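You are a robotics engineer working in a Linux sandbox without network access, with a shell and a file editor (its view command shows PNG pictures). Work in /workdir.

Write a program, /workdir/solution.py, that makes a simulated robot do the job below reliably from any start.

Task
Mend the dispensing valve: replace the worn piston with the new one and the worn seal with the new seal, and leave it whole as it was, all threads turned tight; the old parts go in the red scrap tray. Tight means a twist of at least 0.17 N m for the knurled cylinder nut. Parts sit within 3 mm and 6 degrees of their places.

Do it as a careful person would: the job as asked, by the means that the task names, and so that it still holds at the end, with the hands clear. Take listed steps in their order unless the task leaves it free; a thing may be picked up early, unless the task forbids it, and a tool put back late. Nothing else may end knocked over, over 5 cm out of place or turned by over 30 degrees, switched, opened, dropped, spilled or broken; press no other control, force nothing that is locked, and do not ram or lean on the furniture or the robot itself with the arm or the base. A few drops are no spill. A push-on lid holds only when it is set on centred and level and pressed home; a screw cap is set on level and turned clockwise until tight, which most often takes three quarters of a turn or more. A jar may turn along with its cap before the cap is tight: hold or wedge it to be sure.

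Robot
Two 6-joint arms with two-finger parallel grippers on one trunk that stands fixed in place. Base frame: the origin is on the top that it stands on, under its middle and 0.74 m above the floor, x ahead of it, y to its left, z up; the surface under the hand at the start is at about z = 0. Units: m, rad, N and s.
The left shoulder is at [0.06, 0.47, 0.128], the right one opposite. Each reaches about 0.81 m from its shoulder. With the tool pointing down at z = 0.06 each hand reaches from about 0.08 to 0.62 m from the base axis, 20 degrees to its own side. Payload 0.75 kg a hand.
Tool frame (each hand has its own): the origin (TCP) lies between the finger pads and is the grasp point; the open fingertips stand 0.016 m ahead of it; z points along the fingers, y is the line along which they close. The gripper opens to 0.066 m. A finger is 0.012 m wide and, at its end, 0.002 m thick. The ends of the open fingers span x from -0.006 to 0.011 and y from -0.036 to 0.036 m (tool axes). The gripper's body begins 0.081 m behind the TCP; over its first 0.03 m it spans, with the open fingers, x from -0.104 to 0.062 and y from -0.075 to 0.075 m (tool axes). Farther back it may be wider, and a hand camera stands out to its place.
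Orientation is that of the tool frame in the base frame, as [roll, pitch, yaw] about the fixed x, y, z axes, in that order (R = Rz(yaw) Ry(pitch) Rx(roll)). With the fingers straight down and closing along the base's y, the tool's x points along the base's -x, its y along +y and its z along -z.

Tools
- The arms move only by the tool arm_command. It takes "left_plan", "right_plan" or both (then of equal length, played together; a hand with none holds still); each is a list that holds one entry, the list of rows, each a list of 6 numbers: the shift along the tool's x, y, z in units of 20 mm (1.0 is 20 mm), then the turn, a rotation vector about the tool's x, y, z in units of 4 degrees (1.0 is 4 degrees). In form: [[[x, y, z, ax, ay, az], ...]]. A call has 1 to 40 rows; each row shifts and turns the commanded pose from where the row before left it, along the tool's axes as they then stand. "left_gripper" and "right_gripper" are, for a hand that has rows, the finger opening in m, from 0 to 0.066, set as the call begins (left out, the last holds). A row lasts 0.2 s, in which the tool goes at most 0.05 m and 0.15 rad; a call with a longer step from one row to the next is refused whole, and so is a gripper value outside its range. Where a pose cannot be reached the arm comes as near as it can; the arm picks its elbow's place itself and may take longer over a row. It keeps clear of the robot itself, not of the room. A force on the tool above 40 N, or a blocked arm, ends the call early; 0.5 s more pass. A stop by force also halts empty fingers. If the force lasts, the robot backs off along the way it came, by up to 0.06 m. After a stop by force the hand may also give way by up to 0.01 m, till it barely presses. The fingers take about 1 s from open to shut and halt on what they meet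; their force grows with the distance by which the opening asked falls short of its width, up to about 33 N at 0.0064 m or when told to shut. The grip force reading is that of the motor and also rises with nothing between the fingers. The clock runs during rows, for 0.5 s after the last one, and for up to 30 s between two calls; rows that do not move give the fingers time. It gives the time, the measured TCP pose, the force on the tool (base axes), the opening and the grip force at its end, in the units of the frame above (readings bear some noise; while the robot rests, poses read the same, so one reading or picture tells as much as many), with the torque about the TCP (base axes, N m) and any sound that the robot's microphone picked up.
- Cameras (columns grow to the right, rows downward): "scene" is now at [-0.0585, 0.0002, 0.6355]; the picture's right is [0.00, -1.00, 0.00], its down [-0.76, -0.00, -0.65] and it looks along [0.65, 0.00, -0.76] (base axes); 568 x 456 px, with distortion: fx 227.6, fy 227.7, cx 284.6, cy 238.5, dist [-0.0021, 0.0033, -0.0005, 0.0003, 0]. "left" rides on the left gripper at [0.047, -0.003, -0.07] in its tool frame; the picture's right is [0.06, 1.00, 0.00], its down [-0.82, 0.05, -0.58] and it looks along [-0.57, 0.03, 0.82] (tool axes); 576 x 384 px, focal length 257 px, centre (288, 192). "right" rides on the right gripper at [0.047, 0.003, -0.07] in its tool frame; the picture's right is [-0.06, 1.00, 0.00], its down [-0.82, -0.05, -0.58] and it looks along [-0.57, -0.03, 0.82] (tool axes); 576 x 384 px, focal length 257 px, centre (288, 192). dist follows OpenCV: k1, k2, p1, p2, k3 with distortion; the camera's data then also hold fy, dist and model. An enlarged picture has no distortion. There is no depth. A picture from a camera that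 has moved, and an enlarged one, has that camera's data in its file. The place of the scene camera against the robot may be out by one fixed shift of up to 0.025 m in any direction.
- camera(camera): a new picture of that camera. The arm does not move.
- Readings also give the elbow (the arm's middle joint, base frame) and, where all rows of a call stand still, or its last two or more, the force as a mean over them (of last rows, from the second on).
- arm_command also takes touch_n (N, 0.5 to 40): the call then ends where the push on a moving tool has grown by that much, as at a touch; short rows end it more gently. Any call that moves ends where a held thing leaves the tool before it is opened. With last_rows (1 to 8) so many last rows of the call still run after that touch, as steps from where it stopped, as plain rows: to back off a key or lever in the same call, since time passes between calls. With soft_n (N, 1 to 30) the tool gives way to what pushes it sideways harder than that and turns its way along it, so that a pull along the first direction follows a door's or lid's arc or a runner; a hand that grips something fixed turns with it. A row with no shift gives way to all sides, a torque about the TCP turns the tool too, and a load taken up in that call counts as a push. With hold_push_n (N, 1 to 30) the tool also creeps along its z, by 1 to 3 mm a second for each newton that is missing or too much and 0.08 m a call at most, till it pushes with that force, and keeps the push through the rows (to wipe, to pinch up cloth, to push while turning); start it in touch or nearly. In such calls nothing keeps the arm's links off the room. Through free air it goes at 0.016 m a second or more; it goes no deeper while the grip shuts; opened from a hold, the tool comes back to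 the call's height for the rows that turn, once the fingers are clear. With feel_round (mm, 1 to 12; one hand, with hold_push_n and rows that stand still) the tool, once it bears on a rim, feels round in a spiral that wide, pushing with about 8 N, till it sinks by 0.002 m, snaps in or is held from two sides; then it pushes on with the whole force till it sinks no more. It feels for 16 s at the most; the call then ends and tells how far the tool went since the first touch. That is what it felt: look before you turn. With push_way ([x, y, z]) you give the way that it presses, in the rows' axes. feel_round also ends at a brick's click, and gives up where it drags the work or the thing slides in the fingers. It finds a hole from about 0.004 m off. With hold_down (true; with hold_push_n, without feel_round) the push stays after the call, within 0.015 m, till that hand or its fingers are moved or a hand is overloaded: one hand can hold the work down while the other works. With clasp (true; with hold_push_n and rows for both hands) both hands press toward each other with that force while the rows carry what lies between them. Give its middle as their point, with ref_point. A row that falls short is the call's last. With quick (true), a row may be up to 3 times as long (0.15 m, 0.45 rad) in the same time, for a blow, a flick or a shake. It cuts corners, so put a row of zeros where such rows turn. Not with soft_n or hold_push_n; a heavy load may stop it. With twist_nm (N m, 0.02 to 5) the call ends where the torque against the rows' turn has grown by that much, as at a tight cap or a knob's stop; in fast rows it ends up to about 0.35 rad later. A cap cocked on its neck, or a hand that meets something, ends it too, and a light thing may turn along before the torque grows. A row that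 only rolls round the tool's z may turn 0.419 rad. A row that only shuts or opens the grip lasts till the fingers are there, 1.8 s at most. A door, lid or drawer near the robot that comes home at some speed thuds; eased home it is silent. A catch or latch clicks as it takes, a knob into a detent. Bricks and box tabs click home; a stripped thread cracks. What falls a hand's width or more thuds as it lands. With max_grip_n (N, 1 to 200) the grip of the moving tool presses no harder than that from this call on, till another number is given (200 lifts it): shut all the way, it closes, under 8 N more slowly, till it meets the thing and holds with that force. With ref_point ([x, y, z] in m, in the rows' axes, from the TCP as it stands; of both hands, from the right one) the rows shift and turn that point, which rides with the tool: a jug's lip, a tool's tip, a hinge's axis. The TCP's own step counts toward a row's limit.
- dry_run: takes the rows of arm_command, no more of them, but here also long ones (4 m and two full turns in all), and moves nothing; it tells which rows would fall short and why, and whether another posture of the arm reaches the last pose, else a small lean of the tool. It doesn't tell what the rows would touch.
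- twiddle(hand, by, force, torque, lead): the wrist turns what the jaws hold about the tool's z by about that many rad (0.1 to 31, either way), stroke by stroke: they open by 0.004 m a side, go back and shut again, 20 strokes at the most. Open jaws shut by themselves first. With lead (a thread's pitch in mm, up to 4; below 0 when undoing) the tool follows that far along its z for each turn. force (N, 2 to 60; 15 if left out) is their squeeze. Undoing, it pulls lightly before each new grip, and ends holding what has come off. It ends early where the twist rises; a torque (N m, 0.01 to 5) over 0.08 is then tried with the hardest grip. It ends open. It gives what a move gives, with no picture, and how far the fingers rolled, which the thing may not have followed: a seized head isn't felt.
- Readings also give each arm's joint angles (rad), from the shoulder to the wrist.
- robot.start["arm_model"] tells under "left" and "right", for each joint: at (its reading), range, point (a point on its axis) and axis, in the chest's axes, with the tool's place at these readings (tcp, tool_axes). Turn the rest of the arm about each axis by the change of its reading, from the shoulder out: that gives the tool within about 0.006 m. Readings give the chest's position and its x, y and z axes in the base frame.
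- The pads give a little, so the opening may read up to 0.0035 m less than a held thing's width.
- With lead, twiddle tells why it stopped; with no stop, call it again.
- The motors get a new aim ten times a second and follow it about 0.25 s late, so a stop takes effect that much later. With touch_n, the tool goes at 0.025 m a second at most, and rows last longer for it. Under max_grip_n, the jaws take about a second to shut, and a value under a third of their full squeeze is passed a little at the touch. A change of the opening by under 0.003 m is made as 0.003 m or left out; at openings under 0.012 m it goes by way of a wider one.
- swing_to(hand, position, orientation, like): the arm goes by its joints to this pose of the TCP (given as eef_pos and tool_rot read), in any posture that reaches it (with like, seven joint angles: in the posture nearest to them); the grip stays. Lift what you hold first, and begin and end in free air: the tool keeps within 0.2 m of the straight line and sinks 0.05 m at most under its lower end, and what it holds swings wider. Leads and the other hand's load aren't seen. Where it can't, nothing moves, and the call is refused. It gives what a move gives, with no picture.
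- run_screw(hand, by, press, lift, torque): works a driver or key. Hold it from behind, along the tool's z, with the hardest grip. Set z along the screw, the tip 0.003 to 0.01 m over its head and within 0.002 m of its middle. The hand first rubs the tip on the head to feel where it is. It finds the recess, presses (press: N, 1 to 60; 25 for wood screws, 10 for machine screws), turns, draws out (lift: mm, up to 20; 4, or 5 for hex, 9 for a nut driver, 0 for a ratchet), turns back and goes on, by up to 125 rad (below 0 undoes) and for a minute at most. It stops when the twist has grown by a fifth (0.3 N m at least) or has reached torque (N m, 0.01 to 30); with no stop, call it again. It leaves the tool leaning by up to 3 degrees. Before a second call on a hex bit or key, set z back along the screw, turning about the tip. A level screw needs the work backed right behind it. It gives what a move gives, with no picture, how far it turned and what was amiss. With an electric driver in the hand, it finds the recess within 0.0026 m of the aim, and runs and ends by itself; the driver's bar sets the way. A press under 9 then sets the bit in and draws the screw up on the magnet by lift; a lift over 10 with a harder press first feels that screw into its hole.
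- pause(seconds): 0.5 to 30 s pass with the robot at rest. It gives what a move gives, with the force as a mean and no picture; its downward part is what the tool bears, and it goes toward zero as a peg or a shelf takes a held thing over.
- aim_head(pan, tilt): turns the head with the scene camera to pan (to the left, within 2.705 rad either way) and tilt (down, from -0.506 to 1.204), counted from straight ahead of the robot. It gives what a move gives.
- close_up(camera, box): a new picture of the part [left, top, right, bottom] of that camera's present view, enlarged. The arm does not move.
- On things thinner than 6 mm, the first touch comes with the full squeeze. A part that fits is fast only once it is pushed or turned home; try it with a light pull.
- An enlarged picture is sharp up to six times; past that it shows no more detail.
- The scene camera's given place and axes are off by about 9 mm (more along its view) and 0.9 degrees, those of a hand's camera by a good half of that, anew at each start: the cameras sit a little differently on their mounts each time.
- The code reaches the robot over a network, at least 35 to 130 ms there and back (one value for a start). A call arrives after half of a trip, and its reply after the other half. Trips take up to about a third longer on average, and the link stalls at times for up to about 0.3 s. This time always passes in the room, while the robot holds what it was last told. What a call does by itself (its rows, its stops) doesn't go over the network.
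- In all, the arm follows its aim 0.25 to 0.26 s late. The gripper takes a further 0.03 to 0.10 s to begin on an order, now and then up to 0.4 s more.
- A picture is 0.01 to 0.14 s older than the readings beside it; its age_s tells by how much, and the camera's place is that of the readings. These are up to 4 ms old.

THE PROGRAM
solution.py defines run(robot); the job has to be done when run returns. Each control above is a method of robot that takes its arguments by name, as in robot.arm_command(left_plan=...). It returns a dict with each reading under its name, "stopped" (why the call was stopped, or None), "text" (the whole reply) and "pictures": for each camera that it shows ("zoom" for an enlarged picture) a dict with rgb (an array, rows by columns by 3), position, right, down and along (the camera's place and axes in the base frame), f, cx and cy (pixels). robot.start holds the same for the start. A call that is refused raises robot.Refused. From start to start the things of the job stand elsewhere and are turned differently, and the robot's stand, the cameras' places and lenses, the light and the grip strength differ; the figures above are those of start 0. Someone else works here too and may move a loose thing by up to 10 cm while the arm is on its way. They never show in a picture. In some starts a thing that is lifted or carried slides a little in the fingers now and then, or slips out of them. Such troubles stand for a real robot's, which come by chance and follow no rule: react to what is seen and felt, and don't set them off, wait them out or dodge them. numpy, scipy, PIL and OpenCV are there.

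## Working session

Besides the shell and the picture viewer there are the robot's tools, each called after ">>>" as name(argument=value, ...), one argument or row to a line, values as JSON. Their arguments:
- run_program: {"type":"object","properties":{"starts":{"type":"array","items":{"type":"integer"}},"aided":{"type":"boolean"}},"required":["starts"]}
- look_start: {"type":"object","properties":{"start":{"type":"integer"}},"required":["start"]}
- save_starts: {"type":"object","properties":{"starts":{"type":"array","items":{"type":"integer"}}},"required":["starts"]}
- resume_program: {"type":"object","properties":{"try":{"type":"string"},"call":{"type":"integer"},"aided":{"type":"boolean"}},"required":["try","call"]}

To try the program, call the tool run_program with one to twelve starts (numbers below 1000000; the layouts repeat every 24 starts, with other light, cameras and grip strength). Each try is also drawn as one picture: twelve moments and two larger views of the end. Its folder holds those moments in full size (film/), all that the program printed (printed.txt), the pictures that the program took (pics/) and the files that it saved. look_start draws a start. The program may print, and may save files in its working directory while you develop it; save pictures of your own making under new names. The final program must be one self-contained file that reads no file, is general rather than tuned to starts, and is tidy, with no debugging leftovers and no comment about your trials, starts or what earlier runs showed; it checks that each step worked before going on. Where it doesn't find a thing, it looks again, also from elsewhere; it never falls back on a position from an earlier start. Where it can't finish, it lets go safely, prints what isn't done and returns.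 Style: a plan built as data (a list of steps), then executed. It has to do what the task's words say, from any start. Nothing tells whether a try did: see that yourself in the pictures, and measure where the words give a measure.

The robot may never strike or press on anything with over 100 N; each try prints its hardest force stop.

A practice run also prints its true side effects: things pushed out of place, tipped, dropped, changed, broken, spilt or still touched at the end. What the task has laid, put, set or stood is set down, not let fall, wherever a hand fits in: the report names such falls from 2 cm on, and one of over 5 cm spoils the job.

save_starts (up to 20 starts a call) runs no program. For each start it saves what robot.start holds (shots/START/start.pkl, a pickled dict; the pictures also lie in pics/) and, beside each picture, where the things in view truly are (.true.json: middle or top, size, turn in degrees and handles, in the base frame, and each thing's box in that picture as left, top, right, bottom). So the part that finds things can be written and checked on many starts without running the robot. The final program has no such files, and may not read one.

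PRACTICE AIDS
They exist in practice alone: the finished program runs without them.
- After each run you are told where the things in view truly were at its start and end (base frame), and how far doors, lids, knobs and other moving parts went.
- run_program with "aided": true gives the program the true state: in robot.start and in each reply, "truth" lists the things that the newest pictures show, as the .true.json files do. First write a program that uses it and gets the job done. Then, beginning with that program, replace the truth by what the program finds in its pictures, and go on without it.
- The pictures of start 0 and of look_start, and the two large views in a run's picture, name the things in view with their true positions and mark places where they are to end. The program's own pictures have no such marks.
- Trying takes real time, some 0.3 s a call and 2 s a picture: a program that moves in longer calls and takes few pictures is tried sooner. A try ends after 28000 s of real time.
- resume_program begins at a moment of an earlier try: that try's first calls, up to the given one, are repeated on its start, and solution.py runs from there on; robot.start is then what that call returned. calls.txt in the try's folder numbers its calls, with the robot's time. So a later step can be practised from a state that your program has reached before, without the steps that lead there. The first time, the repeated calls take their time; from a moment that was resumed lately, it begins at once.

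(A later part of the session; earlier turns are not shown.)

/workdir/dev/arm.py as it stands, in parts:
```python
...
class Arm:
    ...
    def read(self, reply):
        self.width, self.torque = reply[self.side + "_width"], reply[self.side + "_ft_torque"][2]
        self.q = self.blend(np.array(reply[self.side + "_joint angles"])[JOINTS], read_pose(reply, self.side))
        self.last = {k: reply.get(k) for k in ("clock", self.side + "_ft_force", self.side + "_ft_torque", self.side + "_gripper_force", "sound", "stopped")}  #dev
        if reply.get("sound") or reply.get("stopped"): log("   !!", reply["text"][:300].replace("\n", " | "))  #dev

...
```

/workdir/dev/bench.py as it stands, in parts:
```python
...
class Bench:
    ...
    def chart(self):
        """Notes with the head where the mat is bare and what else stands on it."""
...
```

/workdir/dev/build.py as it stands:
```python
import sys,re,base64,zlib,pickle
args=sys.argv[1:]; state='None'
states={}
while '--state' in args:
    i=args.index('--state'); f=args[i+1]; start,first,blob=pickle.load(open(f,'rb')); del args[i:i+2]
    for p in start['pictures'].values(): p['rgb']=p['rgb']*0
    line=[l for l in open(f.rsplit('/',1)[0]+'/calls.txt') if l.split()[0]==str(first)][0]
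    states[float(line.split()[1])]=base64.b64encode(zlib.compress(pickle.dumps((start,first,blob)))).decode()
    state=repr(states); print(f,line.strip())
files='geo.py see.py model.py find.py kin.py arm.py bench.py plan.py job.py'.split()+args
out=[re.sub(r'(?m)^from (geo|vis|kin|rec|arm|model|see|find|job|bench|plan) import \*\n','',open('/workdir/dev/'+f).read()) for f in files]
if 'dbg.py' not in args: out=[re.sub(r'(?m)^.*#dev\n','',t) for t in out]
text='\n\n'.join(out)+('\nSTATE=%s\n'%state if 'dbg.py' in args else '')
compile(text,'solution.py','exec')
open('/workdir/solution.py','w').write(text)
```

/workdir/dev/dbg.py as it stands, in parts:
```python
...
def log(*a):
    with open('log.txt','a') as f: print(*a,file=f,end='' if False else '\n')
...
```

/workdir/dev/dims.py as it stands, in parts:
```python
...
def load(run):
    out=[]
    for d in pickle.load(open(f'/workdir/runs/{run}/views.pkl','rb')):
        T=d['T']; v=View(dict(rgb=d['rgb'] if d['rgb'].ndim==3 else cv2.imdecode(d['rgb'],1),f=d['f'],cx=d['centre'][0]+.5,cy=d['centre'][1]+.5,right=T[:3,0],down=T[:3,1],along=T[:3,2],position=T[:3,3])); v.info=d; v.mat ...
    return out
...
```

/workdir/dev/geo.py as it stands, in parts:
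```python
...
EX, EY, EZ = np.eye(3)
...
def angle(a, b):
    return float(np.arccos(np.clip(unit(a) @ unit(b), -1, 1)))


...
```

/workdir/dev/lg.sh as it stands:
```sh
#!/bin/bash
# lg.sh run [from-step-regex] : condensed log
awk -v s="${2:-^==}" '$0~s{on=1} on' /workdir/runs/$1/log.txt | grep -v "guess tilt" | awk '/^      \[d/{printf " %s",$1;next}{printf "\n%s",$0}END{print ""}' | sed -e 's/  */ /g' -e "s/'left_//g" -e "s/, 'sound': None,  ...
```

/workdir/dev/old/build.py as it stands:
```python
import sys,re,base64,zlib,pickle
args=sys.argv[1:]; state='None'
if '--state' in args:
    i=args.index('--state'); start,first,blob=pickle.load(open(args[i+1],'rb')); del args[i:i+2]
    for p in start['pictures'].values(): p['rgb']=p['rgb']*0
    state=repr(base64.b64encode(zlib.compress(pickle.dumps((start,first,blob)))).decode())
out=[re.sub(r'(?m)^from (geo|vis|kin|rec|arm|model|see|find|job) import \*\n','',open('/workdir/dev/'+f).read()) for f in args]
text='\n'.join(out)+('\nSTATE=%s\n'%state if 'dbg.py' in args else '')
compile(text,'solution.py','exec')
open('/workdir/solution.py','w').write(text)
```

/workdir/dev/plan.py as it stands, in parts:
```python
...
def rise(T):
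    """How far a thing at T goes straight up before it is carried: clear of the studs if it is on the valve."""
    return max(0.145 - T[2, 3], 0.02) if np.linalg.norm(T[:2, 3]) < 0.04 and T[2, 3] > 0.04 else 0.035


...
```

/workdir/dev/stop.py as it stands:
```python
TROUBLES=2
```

View /workdir/runs/025_start8/film.png

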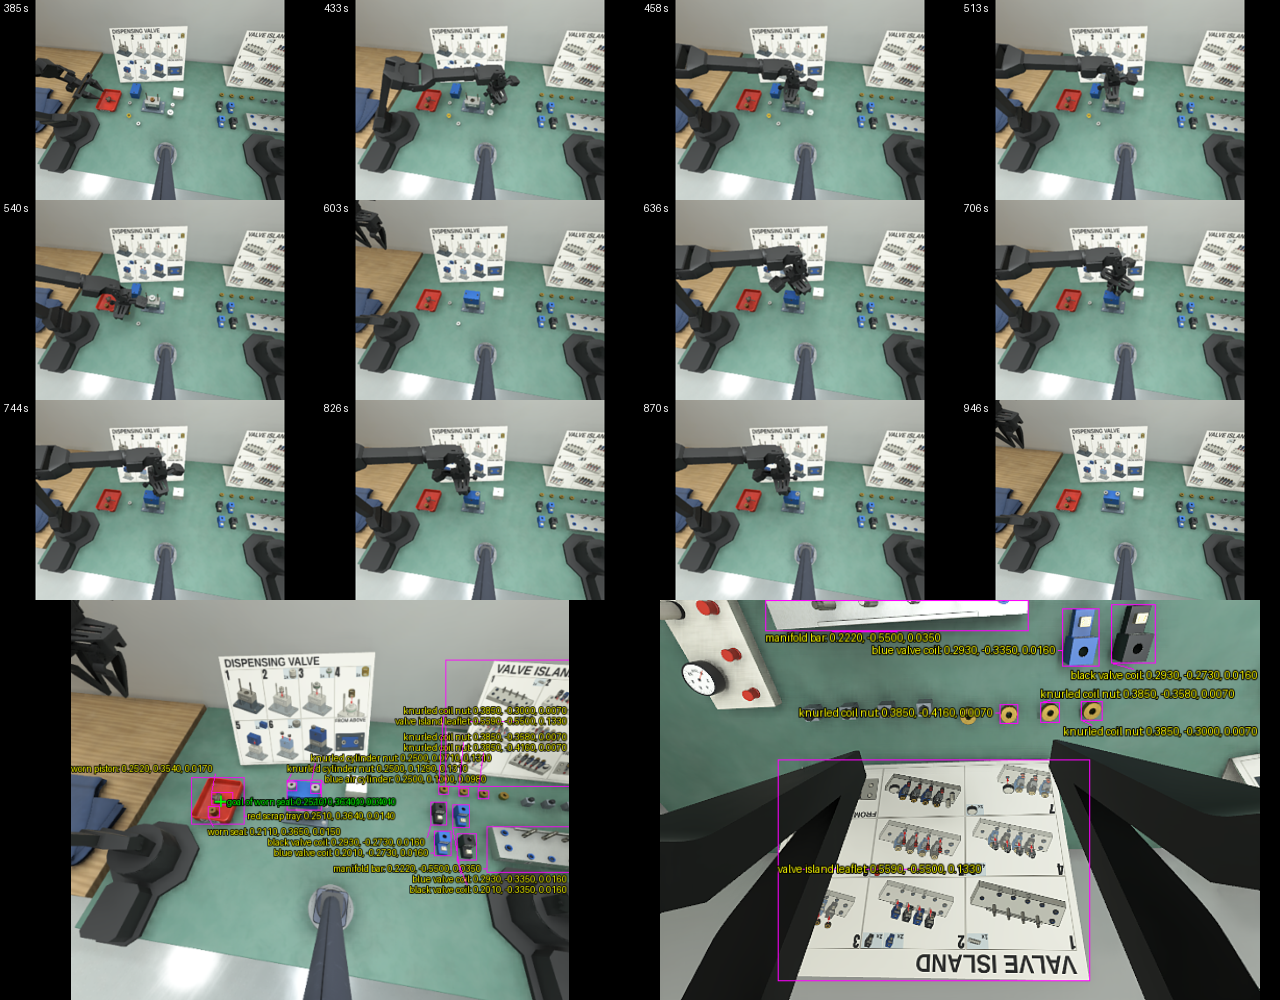

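```bash
cd /workdir/dev; cat t16.py; cat t18.py; nproc; python3 - <<'EOF'
import json
for s in range(24):
    t=json.load(open(f'/workdir/shots/{s}/pics/000_scene.true.json'))['things']
    d={x['name']:x for x in t}
    v=d['blue air cylinder']['centre']
    print(s,v[:2],*[(n[4:8],[round((a-b)*1000) for a,b in zip(d[n]['centre'][:2],v)],d[n].get('tilt'),d[n]['yaw']) if n in d else (n,None) for n in('new seal','new piston')])
EOF
```

```text
"""offline planner test on the 24 layouts (truth poses)"""
import pickle,json,time,sys,builtins
builtins.log=lambda *a:0; builtins.keep=lambda *a,**k:0
from plan import *
np.set_printoptions(precision=0,suppress=True,linewidth=200)
class R: pass
def describe(arm,thing,T,G):
    tool=T@G; lean=angle(G[:3,2],-EZ); q=arm.angles(tool)
    return '%s lean %.0f slant %.0f yaw %.0f room %.0f q6 %.1f'%(arm.side[0],np.degrees(lean),np.degrees(angle(tool[:3,2],-EZ)),np.degrees(np.arctan2(-tool[0,1],tool[1,1])),1000*room(tool,thing.kind.opening,b.cloud(thing),fingers_shape(.05).bottom(tool)-.0005),q[5])
for s in map(int,sys.argv[1:]):
    r=R(); r.start=pickle.load(open(f'../shots/{s}/start.pkl','rb')); b=Bench(r); T={}
    for c in ('scene','left','right'):
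        for t in json.load(open(f'../shots/{s}/pics/000_{c}.true.json'))['things']: T[t['name']]=t
    V=pose(np.array(T['blue air cylinder']['centre'])*[1,1,0])
    for a in b.arms: a.valve=V
    b.head.fix=inv(V); b.things['tray'].T=pose([0,.265,0]); b.things['holder'].T=pose([.1,-.135,0])
    for n in ('new seal','new piston'):
        t=T[n]; k=b.things[n].kind; tilt=np.radians({135:136}.get(t['tilt'],t['tilt']))
        head={0:-3.0,2:-2.9,9:1.0,11:-2.9,13:-2.9,20:-2.9,23:-2.9,6:2.1}.get(s,0)
        b.things[n].T=k.lying((np.array(t['centre'])-V[:3,3])*[1,1,0],tilt,head)
    pic=r.start['pictures']['scene']; b.head.picture=lambda *a:View(pic,inv(V)@View(pic).T,b.head.mat)
    b.chart(); t0=time.time(); print('start',s,'clutter',len(b.clutter),'bare',len(b.bare))
    for a in b.arms: a.q=HOME
    def go(name,what):
        th=b.things[name]
        for k in range(4):
            places={'park':parking_places,'tray':tray_places,'seat':seat_places}[what](b,th)
            w=direct(b,th,places,what=='seat' or th.seated); final=w is not None
            if final: arm,G=w
            else:
                w=relay(b,th)
                if w is None: print('  ',name,'NO PLAN'); return
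                arm,G,places=w
            T=th.T; cost,P=stance(arm,th,places,G,b.cloud(th))
            if P is None: print('  ',name,'NO PLACE'); return
            try:
                arm.width=th.kind.opening; arm.q=route(b,arm,arm.angles(backed(T@G)))[-1]; arm.width=th.kind.width
                arm.q=arm.angles(moved(T@G,EZ*rise(th,T))); th.arm,th.grasp,th.seated=arm,G,False
                n=len(route(b,arm,arm.angles(moved(P@G,EZ*rise(th,P)))))
            except Trouble as e: print('  ',name,e); n=0
            th.arm=None; arm.q=arm.angles(backed(P@G)) if arm is b.left else HOME
            if name.startswith('new') or len(sys.argv)<3: print('  ',name,what if final else 'relay','|',describe(arm,th,T,G),'->',apply(P,th.kind.anchor)[:2]*1000,'tilt %.0f'%np.degrees(angle(P[:3,2],EZ)),describe(arm,th,P,G),'rows',n)
            th.T=P; th.seated=final and what=='seat'
            if final: return
    for n in ('left nut','right nut','cylinder','spring'): go(n,'park')
    for n in ('worn piston','worn seal'): go(n,'tray')
    for n in ('new seal','new piston','spring','cylinder','left nut','right nut'): go(n,'seat')
    print('   t %.0f'%(time.time()-t0))
from dims import *
from find import *
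import time
k=Kind(Coil(8.95,1.17,20),(0,0),10,11)
ims=[]
for yellow in (0,1):
  for run,ns in (('019_start8',(49,51,52,53)),('019_start4',(62,64,65,66))):
    A=load(run)
    for i,n in enumerate(ns):
        v=A[n-1]; T0=v.info['poses'][0]
        if yellow: v.smooth=np.repeat(np.float32(np.clip(v.mat[1]-tints(v.smooth)[...,1:],0.1,0.5)*300),3,2)
        if i==0: T0=pose([0,0,.098])
        if i==3: T0=moved(T0,[0,0,-T0[2,3]])
        t=time.time(); F=[refine(v,k,moved(T0,d),[],[.003,.003,.003,.02,.02,.002]) for d in np.array([[0,0,0],[0,1.5,1.5],[0,-1.5,1],[1,1,-1.5]])*MM]
        P=np.array([apply(inv(v.T),apply(T,k.anchor)) for T,m in F])*1000
        print(n,np.array([m.share for T,m in F]),F[0][1].count,P.mean(0),P.std(0),F[0][0][:3,3]*1000,F[0][0][:2,2]*1000,'%.2f'%(time.time()-t))
        if yellow and n<60: v.rgb=np.uint8(v.smooth); ims.append(draw(v,[(k.shape,F[0][0])],(),1)[:,100:480])
cv2.imwrite('../pics/a.png',np.hstack(ims))
2
0 [0.3, 0.05] ('seal', [100, 5], 0, -91.0) ('pist', [-106, -257], 135, -102.0)
1 [0.3, 0.05] ('seal', [159, -30], 0, -155.0) ('pist', [-123, -138], 0, 90.0)
2 [0.25, 0.15] ('seal', [-88, -164], 0, 50.0) ('pist', [-212, -7], 136, -120.0)
3 [0.3, 0.05] ('seal', [29, -276], 0, -100.0) ('pist', [72, 88], 0, -130.0)
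4 [0.3, 0.05] ('seal', [-40, -145], 0, -114.0) ('pist', [-71, -60], 0, 167.0)
5 [0.3, 0.05] ('seal', [-105, 41], 0, 108.0) ('pist', [181, -157], 0, -14.0)
6 [0.3, 0.05] ('seal', [112, 4], 0, 123.0) ('pist', [-121, -100], 90, 34.0)
7 [0.3, 0.05] ('seal', [-50, -231], 0, -167.0) ('pist', [-111, -24], 0, -89.0)
8 [0.25, 0.1] ('seal', [18, -110], 0, -147.0) ('pist', [-45, -101], 0, -176.0)
9 [0.25, 0.1] ('seal', [-28, 102], 0, 42.0) ('pist', [25, -87], 135, 100.0)
10 [0.3, 0.05] ('seal', [108, -17], 0, 159.0) ('pist', [2, -143], 0, 128.0)
11 [0.25, 0.05] ('seal', [134, -67], 0, 65.0) ('pist', [-132, -103], 136, -109.0)
12 [0.3, 0.05] ('seal', [19, 128], 0, 51.0) ('pist', [-66, -85], 0, -57.0)
13 [0.3, 0.15] ('seal', [-82, -261], 0, 100.0) ('pist', [-126, -157], 136, -124.0)
14 [0.3, 0.05] ('seal', [72, 3], 0, -30.0) ('pist', [-95, 66], 0, -44.0)
15 [0.3, 0.05] ('seal', [-125, -27], 0, -150.0) ('pist', [39, 136], 0, 77.0)
16 [0.3, 0.05] ('seal', [-128, 112], 0, 121.0) ('pist', [79, -44], 0, 32.0)
17 [0.3, 0.1] ('seal', [-114, -18], 0, -135.0) ('pist', [82, 55], 0, -78.0)
18 [0.3, 0.05] ('seal', [43, 119], 0, -150.0) ('pist', [184, -145], 0, 29.0)
19 [0.25, 0.1] ('seal', [28, -144], 0, 94.0) ('pist', [45, -223], 0, -11.0)
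20 [0.3, 0.05] ('seal', [-160, 13], 0, 96.0) ('pist', [-36, 140], 136, -148.0)
21 [0.3, 0.05] ('seal', [114, 68], 0, 157.0) ('pist', [31, -199], 0, 60.0)
22 [0.3, 0.1] ('seal', [27, -191], 0, -140.0) ('pist', [31, -143], 0, -96.0)
23 [0.25, 0.1] ('seal', [-99, -24], 0, -48.0) ('pist', [-75, -176], 136, -119.0)
```

```bash
cd /workdir/dev; python3 - <<'EOF'
s=open('t16.py').read()
s=s.replace("if final: arm,G=w","if final: arm,G=b.left,w").replace("rise(th,T)","rise(T)").replace("rise(th,P)","rise(P)")
s=s.replace("if name.startswith('new') or len(sys.argv)<3:","if name.startswith('new') and (k or not final or angle(G[:3,2],-EZ)>0.1 or angle(T[:3,2],EZ)>0.1):")
s=s.replace("b.chart(); t0=time.time(); print('start',s,'clutter',len(b.clutter),'bare',len(b.bare))","b.chart(); t0=time.time(); print('start',s,end=' ')")
s=s.replace("print('   t %.0f'%(time.time()-t0))","print('t %.0f'%(time.time()-t0))")
open('t16.py','w').write(s)
EOF
(python3 t16.py 0 1 2 3 4 5 6 7 8 9 10 11 > /tmp/a.txt 2>&1 &) ; python3 t16.py 12 13 14 15 16 17 18 19 20 21 22 23 > /tmp/b.txt 2>&1; sleep 20; cat /tmp/a.txt /tmp/b.txt | sed -e 's/  */ /g'
```

```text
start 12 t 12
start 13 new seal relay | l lean 15 slant 15 yaw -76 room 30 q6 -0.0 -> [ -40. -180.] tilt 0 l lean 15 slant 15 yaw -60 room 22 q6 0.2 rows 4
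 new seal seat | l lean 0 slant 0 yaw -60 room 30 q6 0.1 -> [0. 0.] tilt 0 l lean 0 slant 0 yaw -90 room 14 q6 -0.6 rows 11
 new piston relay | l lean 135 slant 1 yaw -166 room 7 q6 -1.5 -> [ 0. -140.] tilt 90 l lean 135 slant 45 yaw 30 room 16 q6 2.1 rows 42
 new piston relay | l lean 75 slant 15 yaw 30 room 15 q6 1.4 -> [-100. -100.] tilt 66 l lean 75 slant 9 yaw -60 room 26 q6 0.2 rows 20
 new piston seat | l lean 45 slant 21 yaw -60 room 30 q6 0.2 -> [0. 0.] tilt 0 l lean 45 slant 45 yaw -75 room 12 q6 -1.6 rows 14
t 35
start 14 t 11
start 15 t 14
start 16 t 12
start 17 t 12
start 18 new piston relay | r lean 30 slant 30 yaw 30 room 18 q6 0.4 -> [-100. -100.] tilt 66 r lean 30 slant 36 yaw 120 room 21 q6 -0.6 rows 31
 new piston seat | l lean 30 slant 36 yaw -60 room 21 q6 0.8 -> [0. 0.] tilt 0 l lean 30 slant 30 yaw 75 room 12 q6 1.9 rows 30
t 16
start 19 new piston seat | l lean 30 slant 30 yaw -75 room 25 q6 -0.2 -> [0. 0.] tilt 0 l lean 30 slant 30 yaw -75 room 12 q6 -0.5 rows 10
t 13
start 20 new piston relay | l lean 105 slant 31 yaw -166 room 23 q6 -1.1 -> [-100. 100.] tilt 66 l lean 105 slant 39 yaw -120 room 15 q6 -2.1 rows 19
 new piston seat | l lean 45 slant 21 yaw -120 room 24 q6 -0.7 -> [0. 0.] tilt 0 l lean 45 slant 45 yaw -90 room 12 q6 -1.5 rows 14
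t 18
start 21 new piston seat | l lean 30 slant 30 yaw -60 room 20 q6 0.2 -> [0. 0.] tilt 0 l lean 30 slant 30 yaw -75 room 12 q6 -0.5 rows 11
t 11
start 22 new seal relay | r lean 15 slant 15 yaw 60 room 19 q6 -0.1 -> [-100. -140.] tilt 0 r lean 15 slant 15 yaw 75 room 30 q6 -0.1 rows 8
 new seal seat | l lean 0 slant 0 yaw -75 room 30 q6 -0.0 -> [0. 0.] tilt 0 l lean 0 slant 0 yaw -90 room 14 q6 -0.6 rows 10
 new piston seat | l lean 15 slant 15 yaw 165 room 20 q6 -2.2 -> [0. 0.] tilt 0 l lean 15 slant 15 yaw -90 room 20 q6 -0.5 rows 22
t 15
start 23 new piston the left arm has no free way
 new piston relay | l lean 120 slant 16 yaw 14 room 16 q6 1.8 -> [-300. 120.] tilt 90 l lean 120 slant 30 yaw 30 room 18 q6 1.4 rows 0
 new piston seat | l lean 45 slant 45 yaw 30 room 16 q6 2.8 -> [0. 0.] tilt 0 l lean 45 slant 45 yaw 75 room 12 q6 1.3 rows 21
t 17
```

```bash
cat /tmp/a.txt | sed -e 's/  */ /g'; cd /workdir/dev; python3 build.py; cp ../solution.py ../solution_v1.py
```

```text
start 0 new piston relay | r lean 120 slant 16 yaw 8 room 28 q6 1.4 -> [-100. -100.] tilt 90 r lean 120 slant 30 yaw -60 room 30 q6 1.6 rows 11
 new piston relay | l lean 75 slant 15 yaw -60 room 27 q6 0.3 -> [-140. -60.] tilt 66 l lean 75 slant 9 yaw -90 room 30 q6 -0.2 rows 6
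 new piston seat | l lean 45 slant 21 yaw -90 room 30 q6 -0.3 -> [0. 0.] tilt 0 l lean 45 slant 45 yaw 75 room 12 q6 1.4 rows 29
t 35
start 1 new seal relay | l lean 15 slant 15 yaw 150 room 5 q6 -2.8 -> [-100. -60.] tilt 0 l lean 15 slant 15 yaw -135 room 22 q6 -0.9 rows 30
 new seal seat | l lean 0 slant 0 yaw -75 room 23 q6 -0.0 -> [0. 0.] tilt 0 l lean 0 slant 0 yaw -90 room 14 q6 -0.5 rows 12
 new piston seat | l lean 15 slant 15 yaw -90 room 30 q6 -0.3 -> [0. 0.] tilt 0 l lean 15 slant 15 yaw -75 room 12 q6 -0.3 rows 11
t 15
start 2 new piston relay | l lean 135 slant 1 yaw -166 room 5 q6 -1.2 -> [ -20. -140.] tilt 90 l lean 135 slant 45 yaw -30 room 11 q6 1.9 rows 47
 new piston relay | l lean 75 slant 15 yaw -30 room 27 q6 0.6 -> [-100. -60.] tilt 66 l lean 75 slant 9 yaw -60 room 17 q6 0.4 rows 10
 new piston seat | l lean 30 slant 36 yaw -60 room 20 q6 0.2 -> [0. 0.] tilt 0 l lean 30 slant 30 yaw -75 room 12 q6 -0.6 rows 16
t 29
start 3 new seal relay | r lean 0 slant 0 yaw -60 room 17 q6 1.8 -> [-140. -60.] tilt 0 r lean 0 slant 0 yaw 75 room 29 q6 0.0 rows 22
 new seal seat | l lean 0 slant 0 yaw -90 room 30 q6 -0.2 -> [0. 0.] tilt 0 l lean 0 slant 0 yaw -90 room 14 q6 -0.5 rows 10
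t 14
start 4 new seal relay | r lean 0 slant 0 yaw 30 room 30 q6 0.6 -> [-140. 20.] tilt 0 r lean 0 slant 0 yaw 105 room 26 q6 -0.4 rows 20
 new seal seat | l lean 0 slant 0 yaw -75 room 30 q6 0.0 -> [0. 0.] tilt 0 l lean 0 slant 0 yaw -90 room 14 q6 -0.5 rows 8
t 18
start 5 new piston relay | r lean 30 slant 30 yaw 30 room 16 q6 0.4 -> [-100. -100.] tilt 66 r lean 30 slant 36 yaw 120 room 21 q6 -0.6 rows 31
 new piston seat | l lean 30 slant 36 yaw -60 room 21 q6 0.8 -> [0. 0.] tilt 0 l lean 30 slant 30 yaw 75 room 12 q6 1.9 rows 30
t 15
start 6 new seal relay | l lean 30 slant 30 yaw 105 room 5 q6 2.3 -> [-220. 120.] tilt 0 l lean 30 slant 30 yaw 180 room 30 q6 -0.9 rows 57
 new seal seat | l lean 0 slant 0 yaw -30 room 30 q6 1.0 -> [0. 0.] tilt 0 l lean 0 slant 0 yaw -90 room 14 q6 -0.5 rows 15
 new piston relay | l lean 75 slant 15 yaw -60 room 21 q6 0.4 -> [-140. -40.] tilt 66 l lean 75 slant 9 yaw -60 room 21 q6 0.3 rows 4
 new piston seat | l lean 45 slant 21 yaw -60 room 15 q6 0.5 -> [0. 0.] tilt 0 l lean 45 slant 45 yaw 75 room 12 q6 1.4 rows 30
t 27
start 7 new seal relay | r lean 0 slant 0 yaw 60 room 30 q6 -0.1 -> [-120. -100.] tilt 0 r lean 0 slant 0 yaw 75 room 30 q6 -0.0 rows 4
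 new seal seat | l lean 0 slant 0 yaw -75 room 26 q6 0.0 -> [0. 0.] tilt 0 l lean 0 slant 0 yaw -90 room 14 q6 -0.5 rows 10
t 16
start 8 t 12
start 9 new piston relay | l lean 150 slant 14 yaw -123 room 9 q6 -0.9 -> [-120. -40.] tilt 136 l lean 150 slant 14 yaw -60 room 14 q6 0.3 rows 23
 new piston relay | l lean 105 slant 31 yaw -60 room 14 q6 1.1 -> [-120. -40.] tilt 66 l lean 105 slant 39 yaw -60 room 14 q6 0.3 rows 34
 new piston seat | l lean 45 slant 21 yaw -60 room 14 q6 0.6 -> [0. 0.] tilt 0 l lean 45 slant 45 yaw 75 room 12 q6 1.3 rows 32
t 19
start 10 new piston seat | l lean 15 slant 15 yaw -60 room 19 q6 0.1 -> [0. 0.] tilt 0 l lean 15 slant 15 yaw -75 room 12 q6 -0.3 rows 13
t 11
start 11 new seal relay | l lean 15 slant 15 yaw -76 room 13 q6 -0.4 -> [-280. 140.] tilt 0 l lean 15 slant 15 yaw -105 room 30 q6 0.1 rows 32
 new seal seat | l lean 0 slant 0 yaw -120 room 30 q6 -0.2 -> [0. 0.] tilt 0 l lean 0 slant 0 yaw -90 room 14 q6 -0.4 rows 19
 new piston NO PLAN
t 15
```

```bash
cd /workdir/dev; echo "TROUBLES=6" > stop.py; python3 build.py dbg.py stop.py; cat > sm.sh <<'EOF'
#!/bin/bash
# sm.sh RUN... : one-glance summary of runs
for r in "$@"; do echo "## $r: $(grep '^==' /workdir/runs/$r/log.txt | tail -1)"; awk '/^==/{s=$2} /TROUBLE|!!|NOT DONE|Error|gone:/{print "  s" s ":" $0}' /workdir/runs/$r/log.txt | sed -e 's/  */ /g' | cut -c1-${W:-130} | head -${N:-14}; done
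EOF
chmod +x sm.sh
```

```text
(no output)
```

>>> run_program(
  starts=[24,26,33,29],
)

```text
start 24: the program ran to its end; ended at 706 s after 414 calls; force stops 0; side effects: none; picture: runs/026_start24/film.png
truly, at the start (base frame, m): new seal middle [0.4, 0.055, 0.011], turned -91.0 degrees; new piston middle [0.194, -0.207, 0.024], turned -102.0 degrees; blue air cylinder middle [0.3, 0.05, 0.098], turned -90.0 degrees; knurled cylinder nut middle [0.3, 0.079, 0.131], turned -90.0 degrees; knurled cylinder nut middle [0.3, 0.021, 0.131], turned -90.0 degrees; scrap top [0.3, 0.315, 0.004], turned -90.0 degrees; piston holder middle [0.4, -0.085, 0.019], turned -90.0 degrees; red scrap tray middle [0.3, 0.315, 0.014], turned -90.0 degrees; blue valve coil middle [0.251, -0.323, 0.016], turned -90.0 degrees; black valve coil middle [0.343, -0.323, 0.016], turned -90.0 degrees; valve leaflet middle [0.616, 0.097, 0.133], turned -90.0 degrees; black valve coil middle [0.251, -0.385, 0.016], turned -90.0 degrees; knurled coil nut middle [0.435, -0.35, 0.007], turned -90.0 degrees; blue valve coil middle [0.343, -0.385, 0.016], turned -90.0 degrees
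truly, at the end (base frame, m): new seal middle [0.3, 0.051, 0.073], turned -90.0 degrees; new piston middle [0.194, -0.207, 0.024], turned -102.0 degrees; yellow return spring middle [0.38, 0.17, 0.01], turned -60.0 degrees; blue air cylinder middle [0.1, 0.132, 0.026], turned -30.0 degrees; knurled cylinder nut middle [0.3, 0.19, 0.007], turned 88.0 degrees; knurled cylinder nut middle [0.202, 0.15, 0.007], turned -3.0 degrees; worn piston middle [0.307, 0.305, 0.017], turned 100.0 degrees; worn seal middle [0.259, 0.317, 0.015], turned 0.0 degrees; scrap top [0.3, 0.315, 0.004], turned -90.0 degrees; piston holder middle [0.4, -0.085, 0.019], turned -90.0 degrees; blue valve coil middle [0.251, -0.323, 0.016], turned -90.0 degrees; red scrap tray middle [0.3, 0.315, 0.014], turned -90.0 degrees; black valve coil middle [0.343, -0.323, 0.016], turned -90.0 degrees; black valve coil middle [0.251, -0.385, 0.016], turned -90.0 degrees; blue valve coil middle [0.343, -0.385, 0.016], turned -90.0 degrees; folded blue shorts middle [0.179, 0.728, 0.024], turned -89.0 degrees
Trouble: there is no room to put the new seal.
Trouble: the right hand's camera does not make out the valve.
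Trouble: the right hand's camera does not make out the valve.
Trouble: the right hand's camera does not make out the valve.
Trouble: the right hand's camera does not make out the valve.
Trouble: the right hand's camera does not make out the valve.
'too many troubles')
                                ^^^^^^^^^^^^^^^^^^^^^^^^^^^^^^^
<run_path>.Halt: too many troubles

start 26: the program ran to its end; ended at 945 s after 571 calls; force stops 0; side effects: none; picture: runs/026_start26/film.png
truly, at the start (base frame, m): new seal middle [0.162, -0.014, 0.011], turned 50.0 degrees; new piston middle [0.038, 0.143, 0.025], turned -120.0 degrees; blue air cylinder middle [0.25, 0.15, 0.098], turned -90.0 degrees; knurled cylinder nut middle [0.25, 0.179, 0.131], turned -90.0 degrees; knurled cylinder nut middle [0.25, 0.121, 0.131], turned -90.0 degrees; scrap top [0.25, 0.415, 0.004], turned -90.0 degrees; manifold bar middle [0.222, -0.5, 0.035], turned -90.0 degrees; knurled coil nut middle [0.385, -0.366, 0.007], turned -90.0 degrees; valve island leaflet middle [0.559, -0.5, 0.133], turned -90.0 degrees; red scrap tray middle [0.25, 0.415, 0.014], turned -90.0 degrees; blue valve coil middle [0.293, -0.285, 0.016], turned -90.0 degrees; knurled coil nut middle [0.385, -0.308, 0.007], turned -90.0 degrees; black valve coil middle [0.201, -0.285, 0.016], turned -90.0 degrees; knurled coil nut middle [0.385, -0.25, 0.007], turned -90.0 degrees; black valve coil middle [0.293, -0.223, 0.016], turned -90.0 degrees; valve leaflet middle [0.563, 0.234, 0.133], turned -89.0 degrees
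truly, at the end (base frame, m): blue air cylinder middle [0.25, 0.15, 0.098], turned -90.0 degrees; knurled cylinder nut middle [0.25, 0.179, 0.131], turned 41.0 degrees; knurled cylinder nut middle [0.25, 0.121, 0.131], turned 71.0 degrees; worn piston middle [0.239, 0.402, 0.017], turned 30.0 degrees; worn seal middle [0.291, 0.415, 0.015], turned 0.0 degrees; scrap top [0.251, 0.414, 0.004], turned -90.0 degrees; manifold bar middle [0.222, -0.5, 0.035], turned -90.0 degrees; red scrap tray middle [0.251, 0.414, 0.014], turned -90.0 degrees; knurled coil nut middle [0.385, -0.366, 0.007], turned -90.0 degrees; valve island leaflet middle [0.559, -0.5, 0.133], turned -90.0 degrees; blue valve coil middle [0.293, -0.285, 0.016], turned -90.0 degrees; knurled coil nut middle [0.385, -0.308, 0.007], turned -90.0 degrees; black valve coil middle [0.201, -0.285, 0.016], turned -90.0 degrees; knurled coil nut middle [0.385, -0.25, 0.007], turned -90.0 degrees; black valve coil middle [0.293, -0.223, 0.016], turned -90.0 degrees; blue valve coil middle [0.201, -0.223, 0.016], turned -90.0 degrees
Trouble: the right nut is not on its stud.

start 33: the program ran to its end; ended at 778 s after 422 calls; force stops 0; side effects: dv piston is still touched; picture: runs/026_start33/film.png
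truly, at the start (base frame, m): new seal middle [0.222, 0.202, 0.011], turned 42.0 degrees; new piston middle [0.275, 0.013, 0.024], turned 100.0 degrees; blue air cylinder middle [0.25, 0.1, 0.098], turned -90.0 degrees; knurled cylinder nut middle [0.25, 0.129, 0.131], turned -90.0 degrees; knurled cylinder nut middle [0.25, 0.071, 0.131], turned -90.0 degrees; scrap top [0.25, 0.365, 0.004], turned -90.0 degrees; red scrap tray middle [0.25, 0.365, 0.014], turned -90.0 degrees; manifold bar middle [0.222, -0.55, 0.035], turned -90.0 degrees; knurled coil nut middle [0.385, -0.416, 0.007], turned -90.0 degrees; blue valve coil middle [0.293, -0.335, 0.016], turned -90.0 degrees; knurled coil nut middle [0.385, -0.358, 0.007], turned -90.0 degrees; black valve coil middle [0.201, -0.335, 0.016], turned -90.0 degrees; valve island leaflet middle [0.559, -0.55, 0.133], turned -90.0 degrees; black valve coil middle [0.293, -0.273, 0.016], turned -90.0 degrees; knurled coil nut middle [0.385, -0.3, 0.007], turned -90.0 degrees; valve leaflet middle [0.518, 0.099, 0.133], turned -84.0 degrees
truly, at the end (base frame, m): new seal middle [0.25, 0.099, 0.074], turned -122.0 degrees; new piston middle [0.25, 0.096, 0.1], turned 46.0 degrees; yellow return spring middle [0.149, 0.1, 0.01], turned -45.0 degrees; blue air cylinder middle [0.01, 0.199, 0.026], turned -90.0 degrees; knurled cylinder nut middle [0.11, 0.158, 0.007], turned -153.0 degrees; worn piston middle [0.25, 0.352, 0.017], turned 47.0 degrees; worn seal middle [0.213, 0.362, 0.015], turned 105.0 degrees; scrap top [0.251, 0.364, 0.004], turned -90.0 degrees; piston holder middle [0.35, -0.035, 0.019], turned -90.0 degrees; valve leaflet middle [0.524, 0.099, 0.133], turned -85.0 degrees; red scrap tray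 middle [0.251, 0.364, 0.014], turned -90.0 degrees; manifold bar middle [0.222, -0.55, 0.035], turned -90.0 degrees; knurled coil nut middle [0.385, -0.416, 0.007], turned -90.0 degrees; blue valve coil middle [0.293, -0.335, 0.016], turned -90.0 degrees; knurled coil nut middle [0.385, -0.358, 0.007], turned -90.0 degrees; black valve coil middle [0.201, -0.335, 0.016], turned -90.0 degrees
Trouble: the left nut is not on its stud.
Trouble: the right nut is not on its stud.
Trouble: the tray is not where it was.
Trouble: the tray is not where it was.
Trouble: the new piston is stuck above its seat.
Trouble: the new piston is stuck above its seat.
'too many troubles')
                                ^^^^^^^^^^^^^^^^^^^^^^^^^^^^^^^
<run_path>.Halt: too many troubles

start 29: the program ran to its end; ended at 638 s after 372 calls; force stops 0; side effects: none; picture: runs/026_start29/film.png
truly, at the start (base frame, m): new seal middle [0.195, 0.091, 0.011], turned 108.0 degrees; new piston middle [0.481, -0.107, 0.029], turned -14.0 degrees; blue air cylinder middle [0.3, 0.05, 0.098], turned -90.0 degrees; knurled cylinder nut middle [0.3, 0.079, 0.131], turned -90.0 degrees; knurled cylinder nut middle [0.3, 0.021, 0.131], turned -90.0 degrees; scrap top [0.3, 0.315, 0.004], turned -90.0 degrees; red scrap tray middle [0.3, 0.315, 0.014], turned -90.0 degrees; valve leaflet middle [0.55, 0.152, 0.133], turned -90.0 degrees; black valve coil middle [0.251, -0.385, 0.016], turned -90.0 degrees; blue valve coil middle [0.343, -0.385, 0.016], turned -90.0 degrees; manifold bar middle [0.272, -0.6, 0.035], turned -90.0 degrees; knurled coil nut middle [0.435, -0.466, 0.007], turned -90.0 degrees; blue valve coil middle [0.251, -0.323, 0.016], turned -90.0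 degrees; black valve coil middle [0.343, -0.323, 0.016], turned -90.0 degrees; knurled coil nut middle [0.435, -0.408, 0.007], turned -90.0 degrees; knurled coil nut middle [0.435, -0.35, 0.007], turned -90.0 degrees
truly, at the end (base frame, m): new seal middle [0.3, 0.05, 0.073], turned 109.0 degrees; new piston middle [0.481, -0.107, 0.029], turned -14.0 degrees; yellow return spring middle [0.258, 0.208, 0.01], turned -15.0 degrees; blue air cylinder middle [0.119, 0.189, 0.026], turned -90.0 degrees; knurled cylinder nut middle [0.299, 0.189, 0.007], turned -34.0 degrees; knurled cylinder nut middle [0.218, 0.186, 0.007], turned 71.0 degrees; worn piston middle [0.308, 0.302, 0.017], turned 114.0 degrees; worn seal middle [0.259, 0.316, 0.015], turned -1.0 degrees; scrap top [0.3, 0.315, 0.004], turned -90.0 degrees; piston holder middle [0.4, -0.085, 0.019], turned -90.0 degrees; blue valve coil middle [0.251, -0.323, 0.016], turned -90.0 degrees; red scrap tray middle [0.3, 0.315, 0.014], turned -90.0 degrees; black valve coil middle [0.343, -0.323, 0.016], turned -90.0 degrees; black valve coil middle [0.251, -0.385, 0.016], turned -90.0 degrees; valve leaflet middle [0.55, 0.152, 0.133], turned -90.0 degrees; blue valve coil middle [0.343, -0.385, 0.016], turned -90.0 degrees
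Trouble: the right hand's camera does not make out the valve.
Trouble: the right hand's camera does not make out the valve.
Trouble: the right hand's camera does not make out the valve.
Trouble: the right hand's camera does not make out the valve.
Trouble: the right hand's camera does not make out the valve.
Trouble: the right hand's camera does not make out the valve.
'too many troubles')
                                ^^^^^^^^^^^^^^^^^^^^^^^^^^^^^^^
<run_path>.Halt: too many troubles
```

```bash
cd /workdir/dev; ./sm.sh 026_start24 026_start29 | head -5; W=140 ./lg.sh 026_start24 '^== 10' | head -64
```

```text
## 026_start24: == 11 fit the new piston call 324 t 551
 s10: TROUBLE there is no room to put the new seal | call 279
 s11: TROUBLE the right hand's camera does not make out the valve | call 346
 s11: TROUBLE the right hand's camera does not make out the valve | call 363
 s11: TROUBLE the right hand's camera does not make out the valve | call 380

== 10 fit the new seal call 268 t 450 [d096]
 travel t 457 miss [-2.61 -0.69 -3.76 11.33 9.44 -7.03] q [ 0.89 0.69 1.05 0.02 1.36 -0.71]
 sight new seal sure 1.23 [-0.67 0.1 -0.58] [d097]
 move t 460 miss [ 0.52 2.14 -0.72 5.35 3.73 1.63] w 0.0356 F [-2.1, 3.1, -0.2]
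 measure new seal share 0.90 n 271 [ 0.83 -1. 0.11 -2.46 -2.49 0.01] [d098]
 move t 462 miss [ 2.02 -1.34 -1.16 -2.38 -2.4 2.21] w 0.0356 F [5.7, -6.4, 1.4]
 move t 464 miss [-1.01 0.26 -4.15 5.56 3.15 -1.94] w 0.0356 F [10.0, -11.3, -0.4]
 move t 468 miss [-1.64 0.93 -2.99 1.8 5.14 0.45] w 0.0204 F [5.6, -6.2, -1.6]
 measure new seal share 0.97 n 168 [ 0.4 0.13 3.7 0.91 -0.19 -0. ] [d099]
 TROUBLE there is no room to put the new seal | call 279
 measure new seal share 0.96 n 163 [ 0.05 -0.08 0.03 -0.16 -1.8 0. ] [d100]
 travel t 477 miss [-1.8 0.58 0.87 0.65 -2.03 0.79] q [ 0.56 0.39 1.61 0.02 1.11 -2.6 ]
 measure new seal share 0.93 n 164 [ 0.31 0.63 -0.17 -24.54 -37.93 -0.13] [d101]
 move t 481 miss [ 0.22 -1.11 0.89 -4.12 -2.31 0.59] w 0.0204 F [-3.2, 1.3, -0.3]
 move t 485 miss [ 0.06 -0.14 -0.84 0.76 1.35 0.35] w 0.0356 F [2.2, -0.6, -2.1]
 sight new seal sure 1.22 [ 0.49 0.29 -0.51] [d102] [d103]
 travel t 493 miss [ 0.83 0.76 2.09 -2.67 -4.09 1.47] q [ 0.56 0.38 1.57 0.03 1.16 -2.61]
 sight new seal sure 1.25 [ 0.07 -0.06 -0.16] [d104]
 move t 496 miss [ 0.31 -1.43 0.99 -2.54 -0.25 -0.82] w 0.0356 F [-1.6, -0.4, -0.5]
 measure new seal share 0.93 n 272 [ 0.45 0.04 0.05 1.27 -1.77 -0.01] [d105]
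 move t 498 miss [ 1.59 -0.28 0.48 -4.31 -5.21 2.67] w 0.0356 F [1.2, -1.5, -0.7]
 move t 499 miss [-1.09 1.33 -1.42 2.97 2.45 -2.37] w 0.0356 F [2.9, -0.8, 0.7]
 move t 504 miss [-1.41 0.69 -1.08 4.39 3.35 2.21] w 0.0204 F [-3.4, 1.2, -3.5]
 measure new seal share 0.96 n 176 [ 0.11 0.43 0.27 -5.35 -54.42 -0.03] [d106]
 travel t 511 miss [-0.19 1.51 -1.42 4.69 4.22 -0.96] q [ 1.04 0.4 1.2 0.06 1.46 -0.55]
 move t 514 miss [-0.51 -1.58 0.75 -1.79 -1. -0.39] w 0.0204 F [4.2, -6.8, 2.8]
 look share 0.90 n 218 [-0.21 -0.2 0.14 -0.38 -1.54 0.58] [d107]
 measure new seal share 0.94 n 109 [ 0.03 0.59 0.62 -48.01 6.47 -0.1 ] [d108]
 move t 517 miss [ 0.23 1.26 -0.02 1.99 4.05 1.46] w 0.0204 F [-0.5, 0.7, 1.0]
 trimmed in 5 [-0.23 -0.1 ]
 sunk to [ 0.57 -0.73 7.74] entry 10.0 tilt [11.11 -7.59]
 move t 527 miss [ 0.16 -0.49 8.66 -12.59 -6.97 1.65] w 0.0204 F [-0.3, -0.5, 4.4]
 lowered to [ 0.63 -1.2 7.63]
 move t 530 miss [-0.16 0.08 0.73 1. -0.35 -0.36] w 0.0204 F [-0.1, -2.2, 14.5]
 pushed with 6 [ 0.48 -1.09 7.36] {'clock': 529.8, ft_force': [-0.1, -2.2, 14.5], ft_torque': [0.45, 0.07, 0.03], gripper_force': 28.3}
 move t 533 miss [-0.71 0.56 -4.14 5.84 3.42 -0.48] w 0.0204 F [2.0, -5.3, 16.7]
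 pushed with 14 [-0.32 -0.37 2.23] {'clock': 532.8, ft_force': [2.0, -5.3, 16.7], ft_torque': [0.27, 0.1, -0.01], gripper_force': 27.7}
 move t 537 miss [ 0.5 0.04 -1.48 0.09 -0.61 -0.26] w 0.0356 F [3.1, -5.0, 1.5]
 look share 0.89 n 287 [ 0.03 0.07 -0.1 0.8 2.25 -2.48] [d109]
 measure new seal share 0.97 n 139 [ 0.09 0.95 0.37 4.12 -7.12 0.02] [d110]
 move t 541 miss [ 1.99 -0.35 1.45 -4.16 -3.93 -0.33] w 0.0125 F [4.4, -5.3, 1.4]
 look share 0.88 n 241 [ 0.05 -0.02 0.18 0.35 -1.44 0.67] [d111]
 move t 543 miss [-0.76 1.06 0.52 5.26 3.2 -1.87] w 0.0125 F [-1.9, 2.8, -1.0]
 move t 546 miss [ 0.14 -1.29 0.67 -7.96 -3.72 1.62] w 0.0123 F [6.6, -12.2, 28.8]
 pressed to [ 0.28 -1.59 0.64] {'clock': 546.5, ft_force': [6.6, -12.2, 28.8], ft_torque': [0.33, 0.13, -0.02], gripper_force': 0.1}
 move t 550 miss [-0.13 0.47 -0.25 4.16 -1.74 0.93] w 0.0125 F [-1.6, 4.2, -4.8]
 look share 0.83 n 276 [ 0.06 0.06 -0.28 0.94 0.73 0.7 ] [d112]
 measure new seal share 0.99 n 121 [-0.06 0.79 -2.9 2.52 -5.08 -0. ] [d113]
== 11 fit the new piston call 324 t 551 [d114]
 mount right share 0.47 372 [ -6.45 -1.58 2.7 -10.62 -6.36 -17.47]
 travel t 571 miss [ 1.75 0.69 -7.54 -9.29 3.32 1.35] q [ 1.25 0.05 1.53 -0.13 1.07 0.27]
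 mount right share 0.99 410 [-9.87 0.57 12.97 -4.31 -9.35 7.61]
 travel t 577 miss [-0.2 0.17 1.44 -1.61 2.15 -2.18] q [ 1.3 0.42 0.92 -0.2 1.58 0.73]
 travel t 581 miss [ 1.18 -0.67 -10.76 -21.76 5.72 -4.59] q [ 1.13 0.33 1.06 0.07 1.46 -0.24]
 travel t 583 miss [-2.57 0.04 0.26 0.25 1.65 0.19] q [ 1.16 0.24 1.21 0.02 1.34 -0.05]
 travel t 587 miss [ 0.1 0.09 1.63 3.47 1.76 -1.15] q [ 1.53 0.04 1.69 -0.64 1.04 1.15]
 travel t 590 miss [-0.3 -1.25 2.57 7.06 -0.59 3.34] q [ 1.25 -0.15 1.91 -0.18 0.7 0.27]
 TROUBLE the right hand's camera does not make out the valve | call 346 [d115]
 mount right share 0.99 338 [ 0. 0.11 0.07 0.94 -0.2 1.34]
 travel t 603 miss [-0.26 0.63 -0.45 -2.28 0.27 -5.38] q [ 1.25 0.05 1.53 -0.13 1.07 0.27]
 travel t 606 miss [ 0.61 -1.28 -0.15 -5.1 -0.72 3.82] q [ 1.3 0.42 0.92 -0.2 1.58 0.73]
 travel t 609 miss [ 2.44 1.62 -6.15 -8.89 0.89 -3.73] q [ 1.13 0.33 1.06 0.07 1.46 -0.24]
 travel t 611 miss [ 0.01 0.31 2.35 2.88 -1.06 -2.29] q [ 1.16 0.24 1.21 0.02 1.34 -0.05]
```

```bash
cd /workdir/dev; ./sm.sh 026_start26 026_start33; for r in 026_start26 026_start33; do W=120 ./lg.sh $r | grep -B2 "not on its stud"; done; W=150 ./lg.sh 026_start33 | grep -B7 "tray is not"| grep -v "move t"
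```

```text
## 026_start26: == 16 take the hands clear call 570 t 940
 s5: TROUBLE the right nut is not on its stud | call 101
## 026_start33: == 11 fit the new piston call 328 t 581
 s4: TROUBLE the left nut is not on its stud | call 42
 s5: TROUBLE the right nut is not on its stud | call 145
 s9: TROUBLE the tray is not where it was | call 248
 s9: TROUBLE the tray is not where it was | call 268
 s11: TROUBLE the new piston is stuck above its seat | call 389
 s11: TROUBLE the new piston is stuck above its seat | call 422
 s11: log(" TROUBLE", trouble, "| call", bench.robot.number()); bench.robot.troubled() #dev
 s11: if self.troubles>=TROUBLES: raise Halt('too many troubles')
 move t 153 miss [-0. 0.35 0.09 1.99 0.84 0.57] w 0.0343 F [1.1, -3.0, 0.6]
 measure right nut share 0.82 n 163 [ 2.64 -3.09 2.57 -6.12 1.09 -0. ] [d032]
 TROUBLE the right nut is not on its stud | call 101
 move t 38 miss [ 1.08 -1. -0.13 -1.72 -0.32 0.23] w 0.0348 F [1.0, -0.9, 1.5]
 measure left nut share 0.79 n 154 [ 2.78 -2.87 5.65 -3.43 -1.3 0. ] [d017]
 TROUBLE the left nut is not on its stud | call 42
--
 stroke: height 5.6 pulled 1.4
 measure right nut share 0.82 n 163 [ 2.65 -3. 4.9 -7.69 -2.08 0. ] [d041]
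 TROUBLE the right nut is not on its stud | call 145
 look share 0.85 n 307 [-0.03 0.06 -0.25 0.58 0.73 0.14] [d082]
 measure worn seal share 0.88 n 215 [ 0.75 0.71 0.3 -70.85 -14.11 0.17] [d083]
 travel t 438 miss [ 0.65 0.4 2.3 -1.67 -1.04 1.45] q [ 0.41 -0.12 2.28 0. 1.06 0.36]
 sight tray sure 0.74 [-15.85 -0.41 1.68] [d084]
 TROUBLE the tray is not where it was | call 248
--
 sight worn seal sure 1.15 [ 0.53 -0.35 -0.09] [d091]
 measure worn seal share 0.91 n 316 [-0.03 0.14 -0.16 -1.41 2.29 -0.01] [d092]
 measure worn seal share 0.80 n 215 [ 0.5 0.37 0.3 -1.1 1.01 -0. ] [d093]
 travel t 476 miss [-0.8 1.38 -1.52 -0.59 1.1 4.08] q [ 0.68 -0.45 2.58 -0.05 1.04 0.66]
 sight tray sure 0.64 [18.46 -0.05 -1.68] [d094]
 TROUBLE the tray is not where it was | call 268
```

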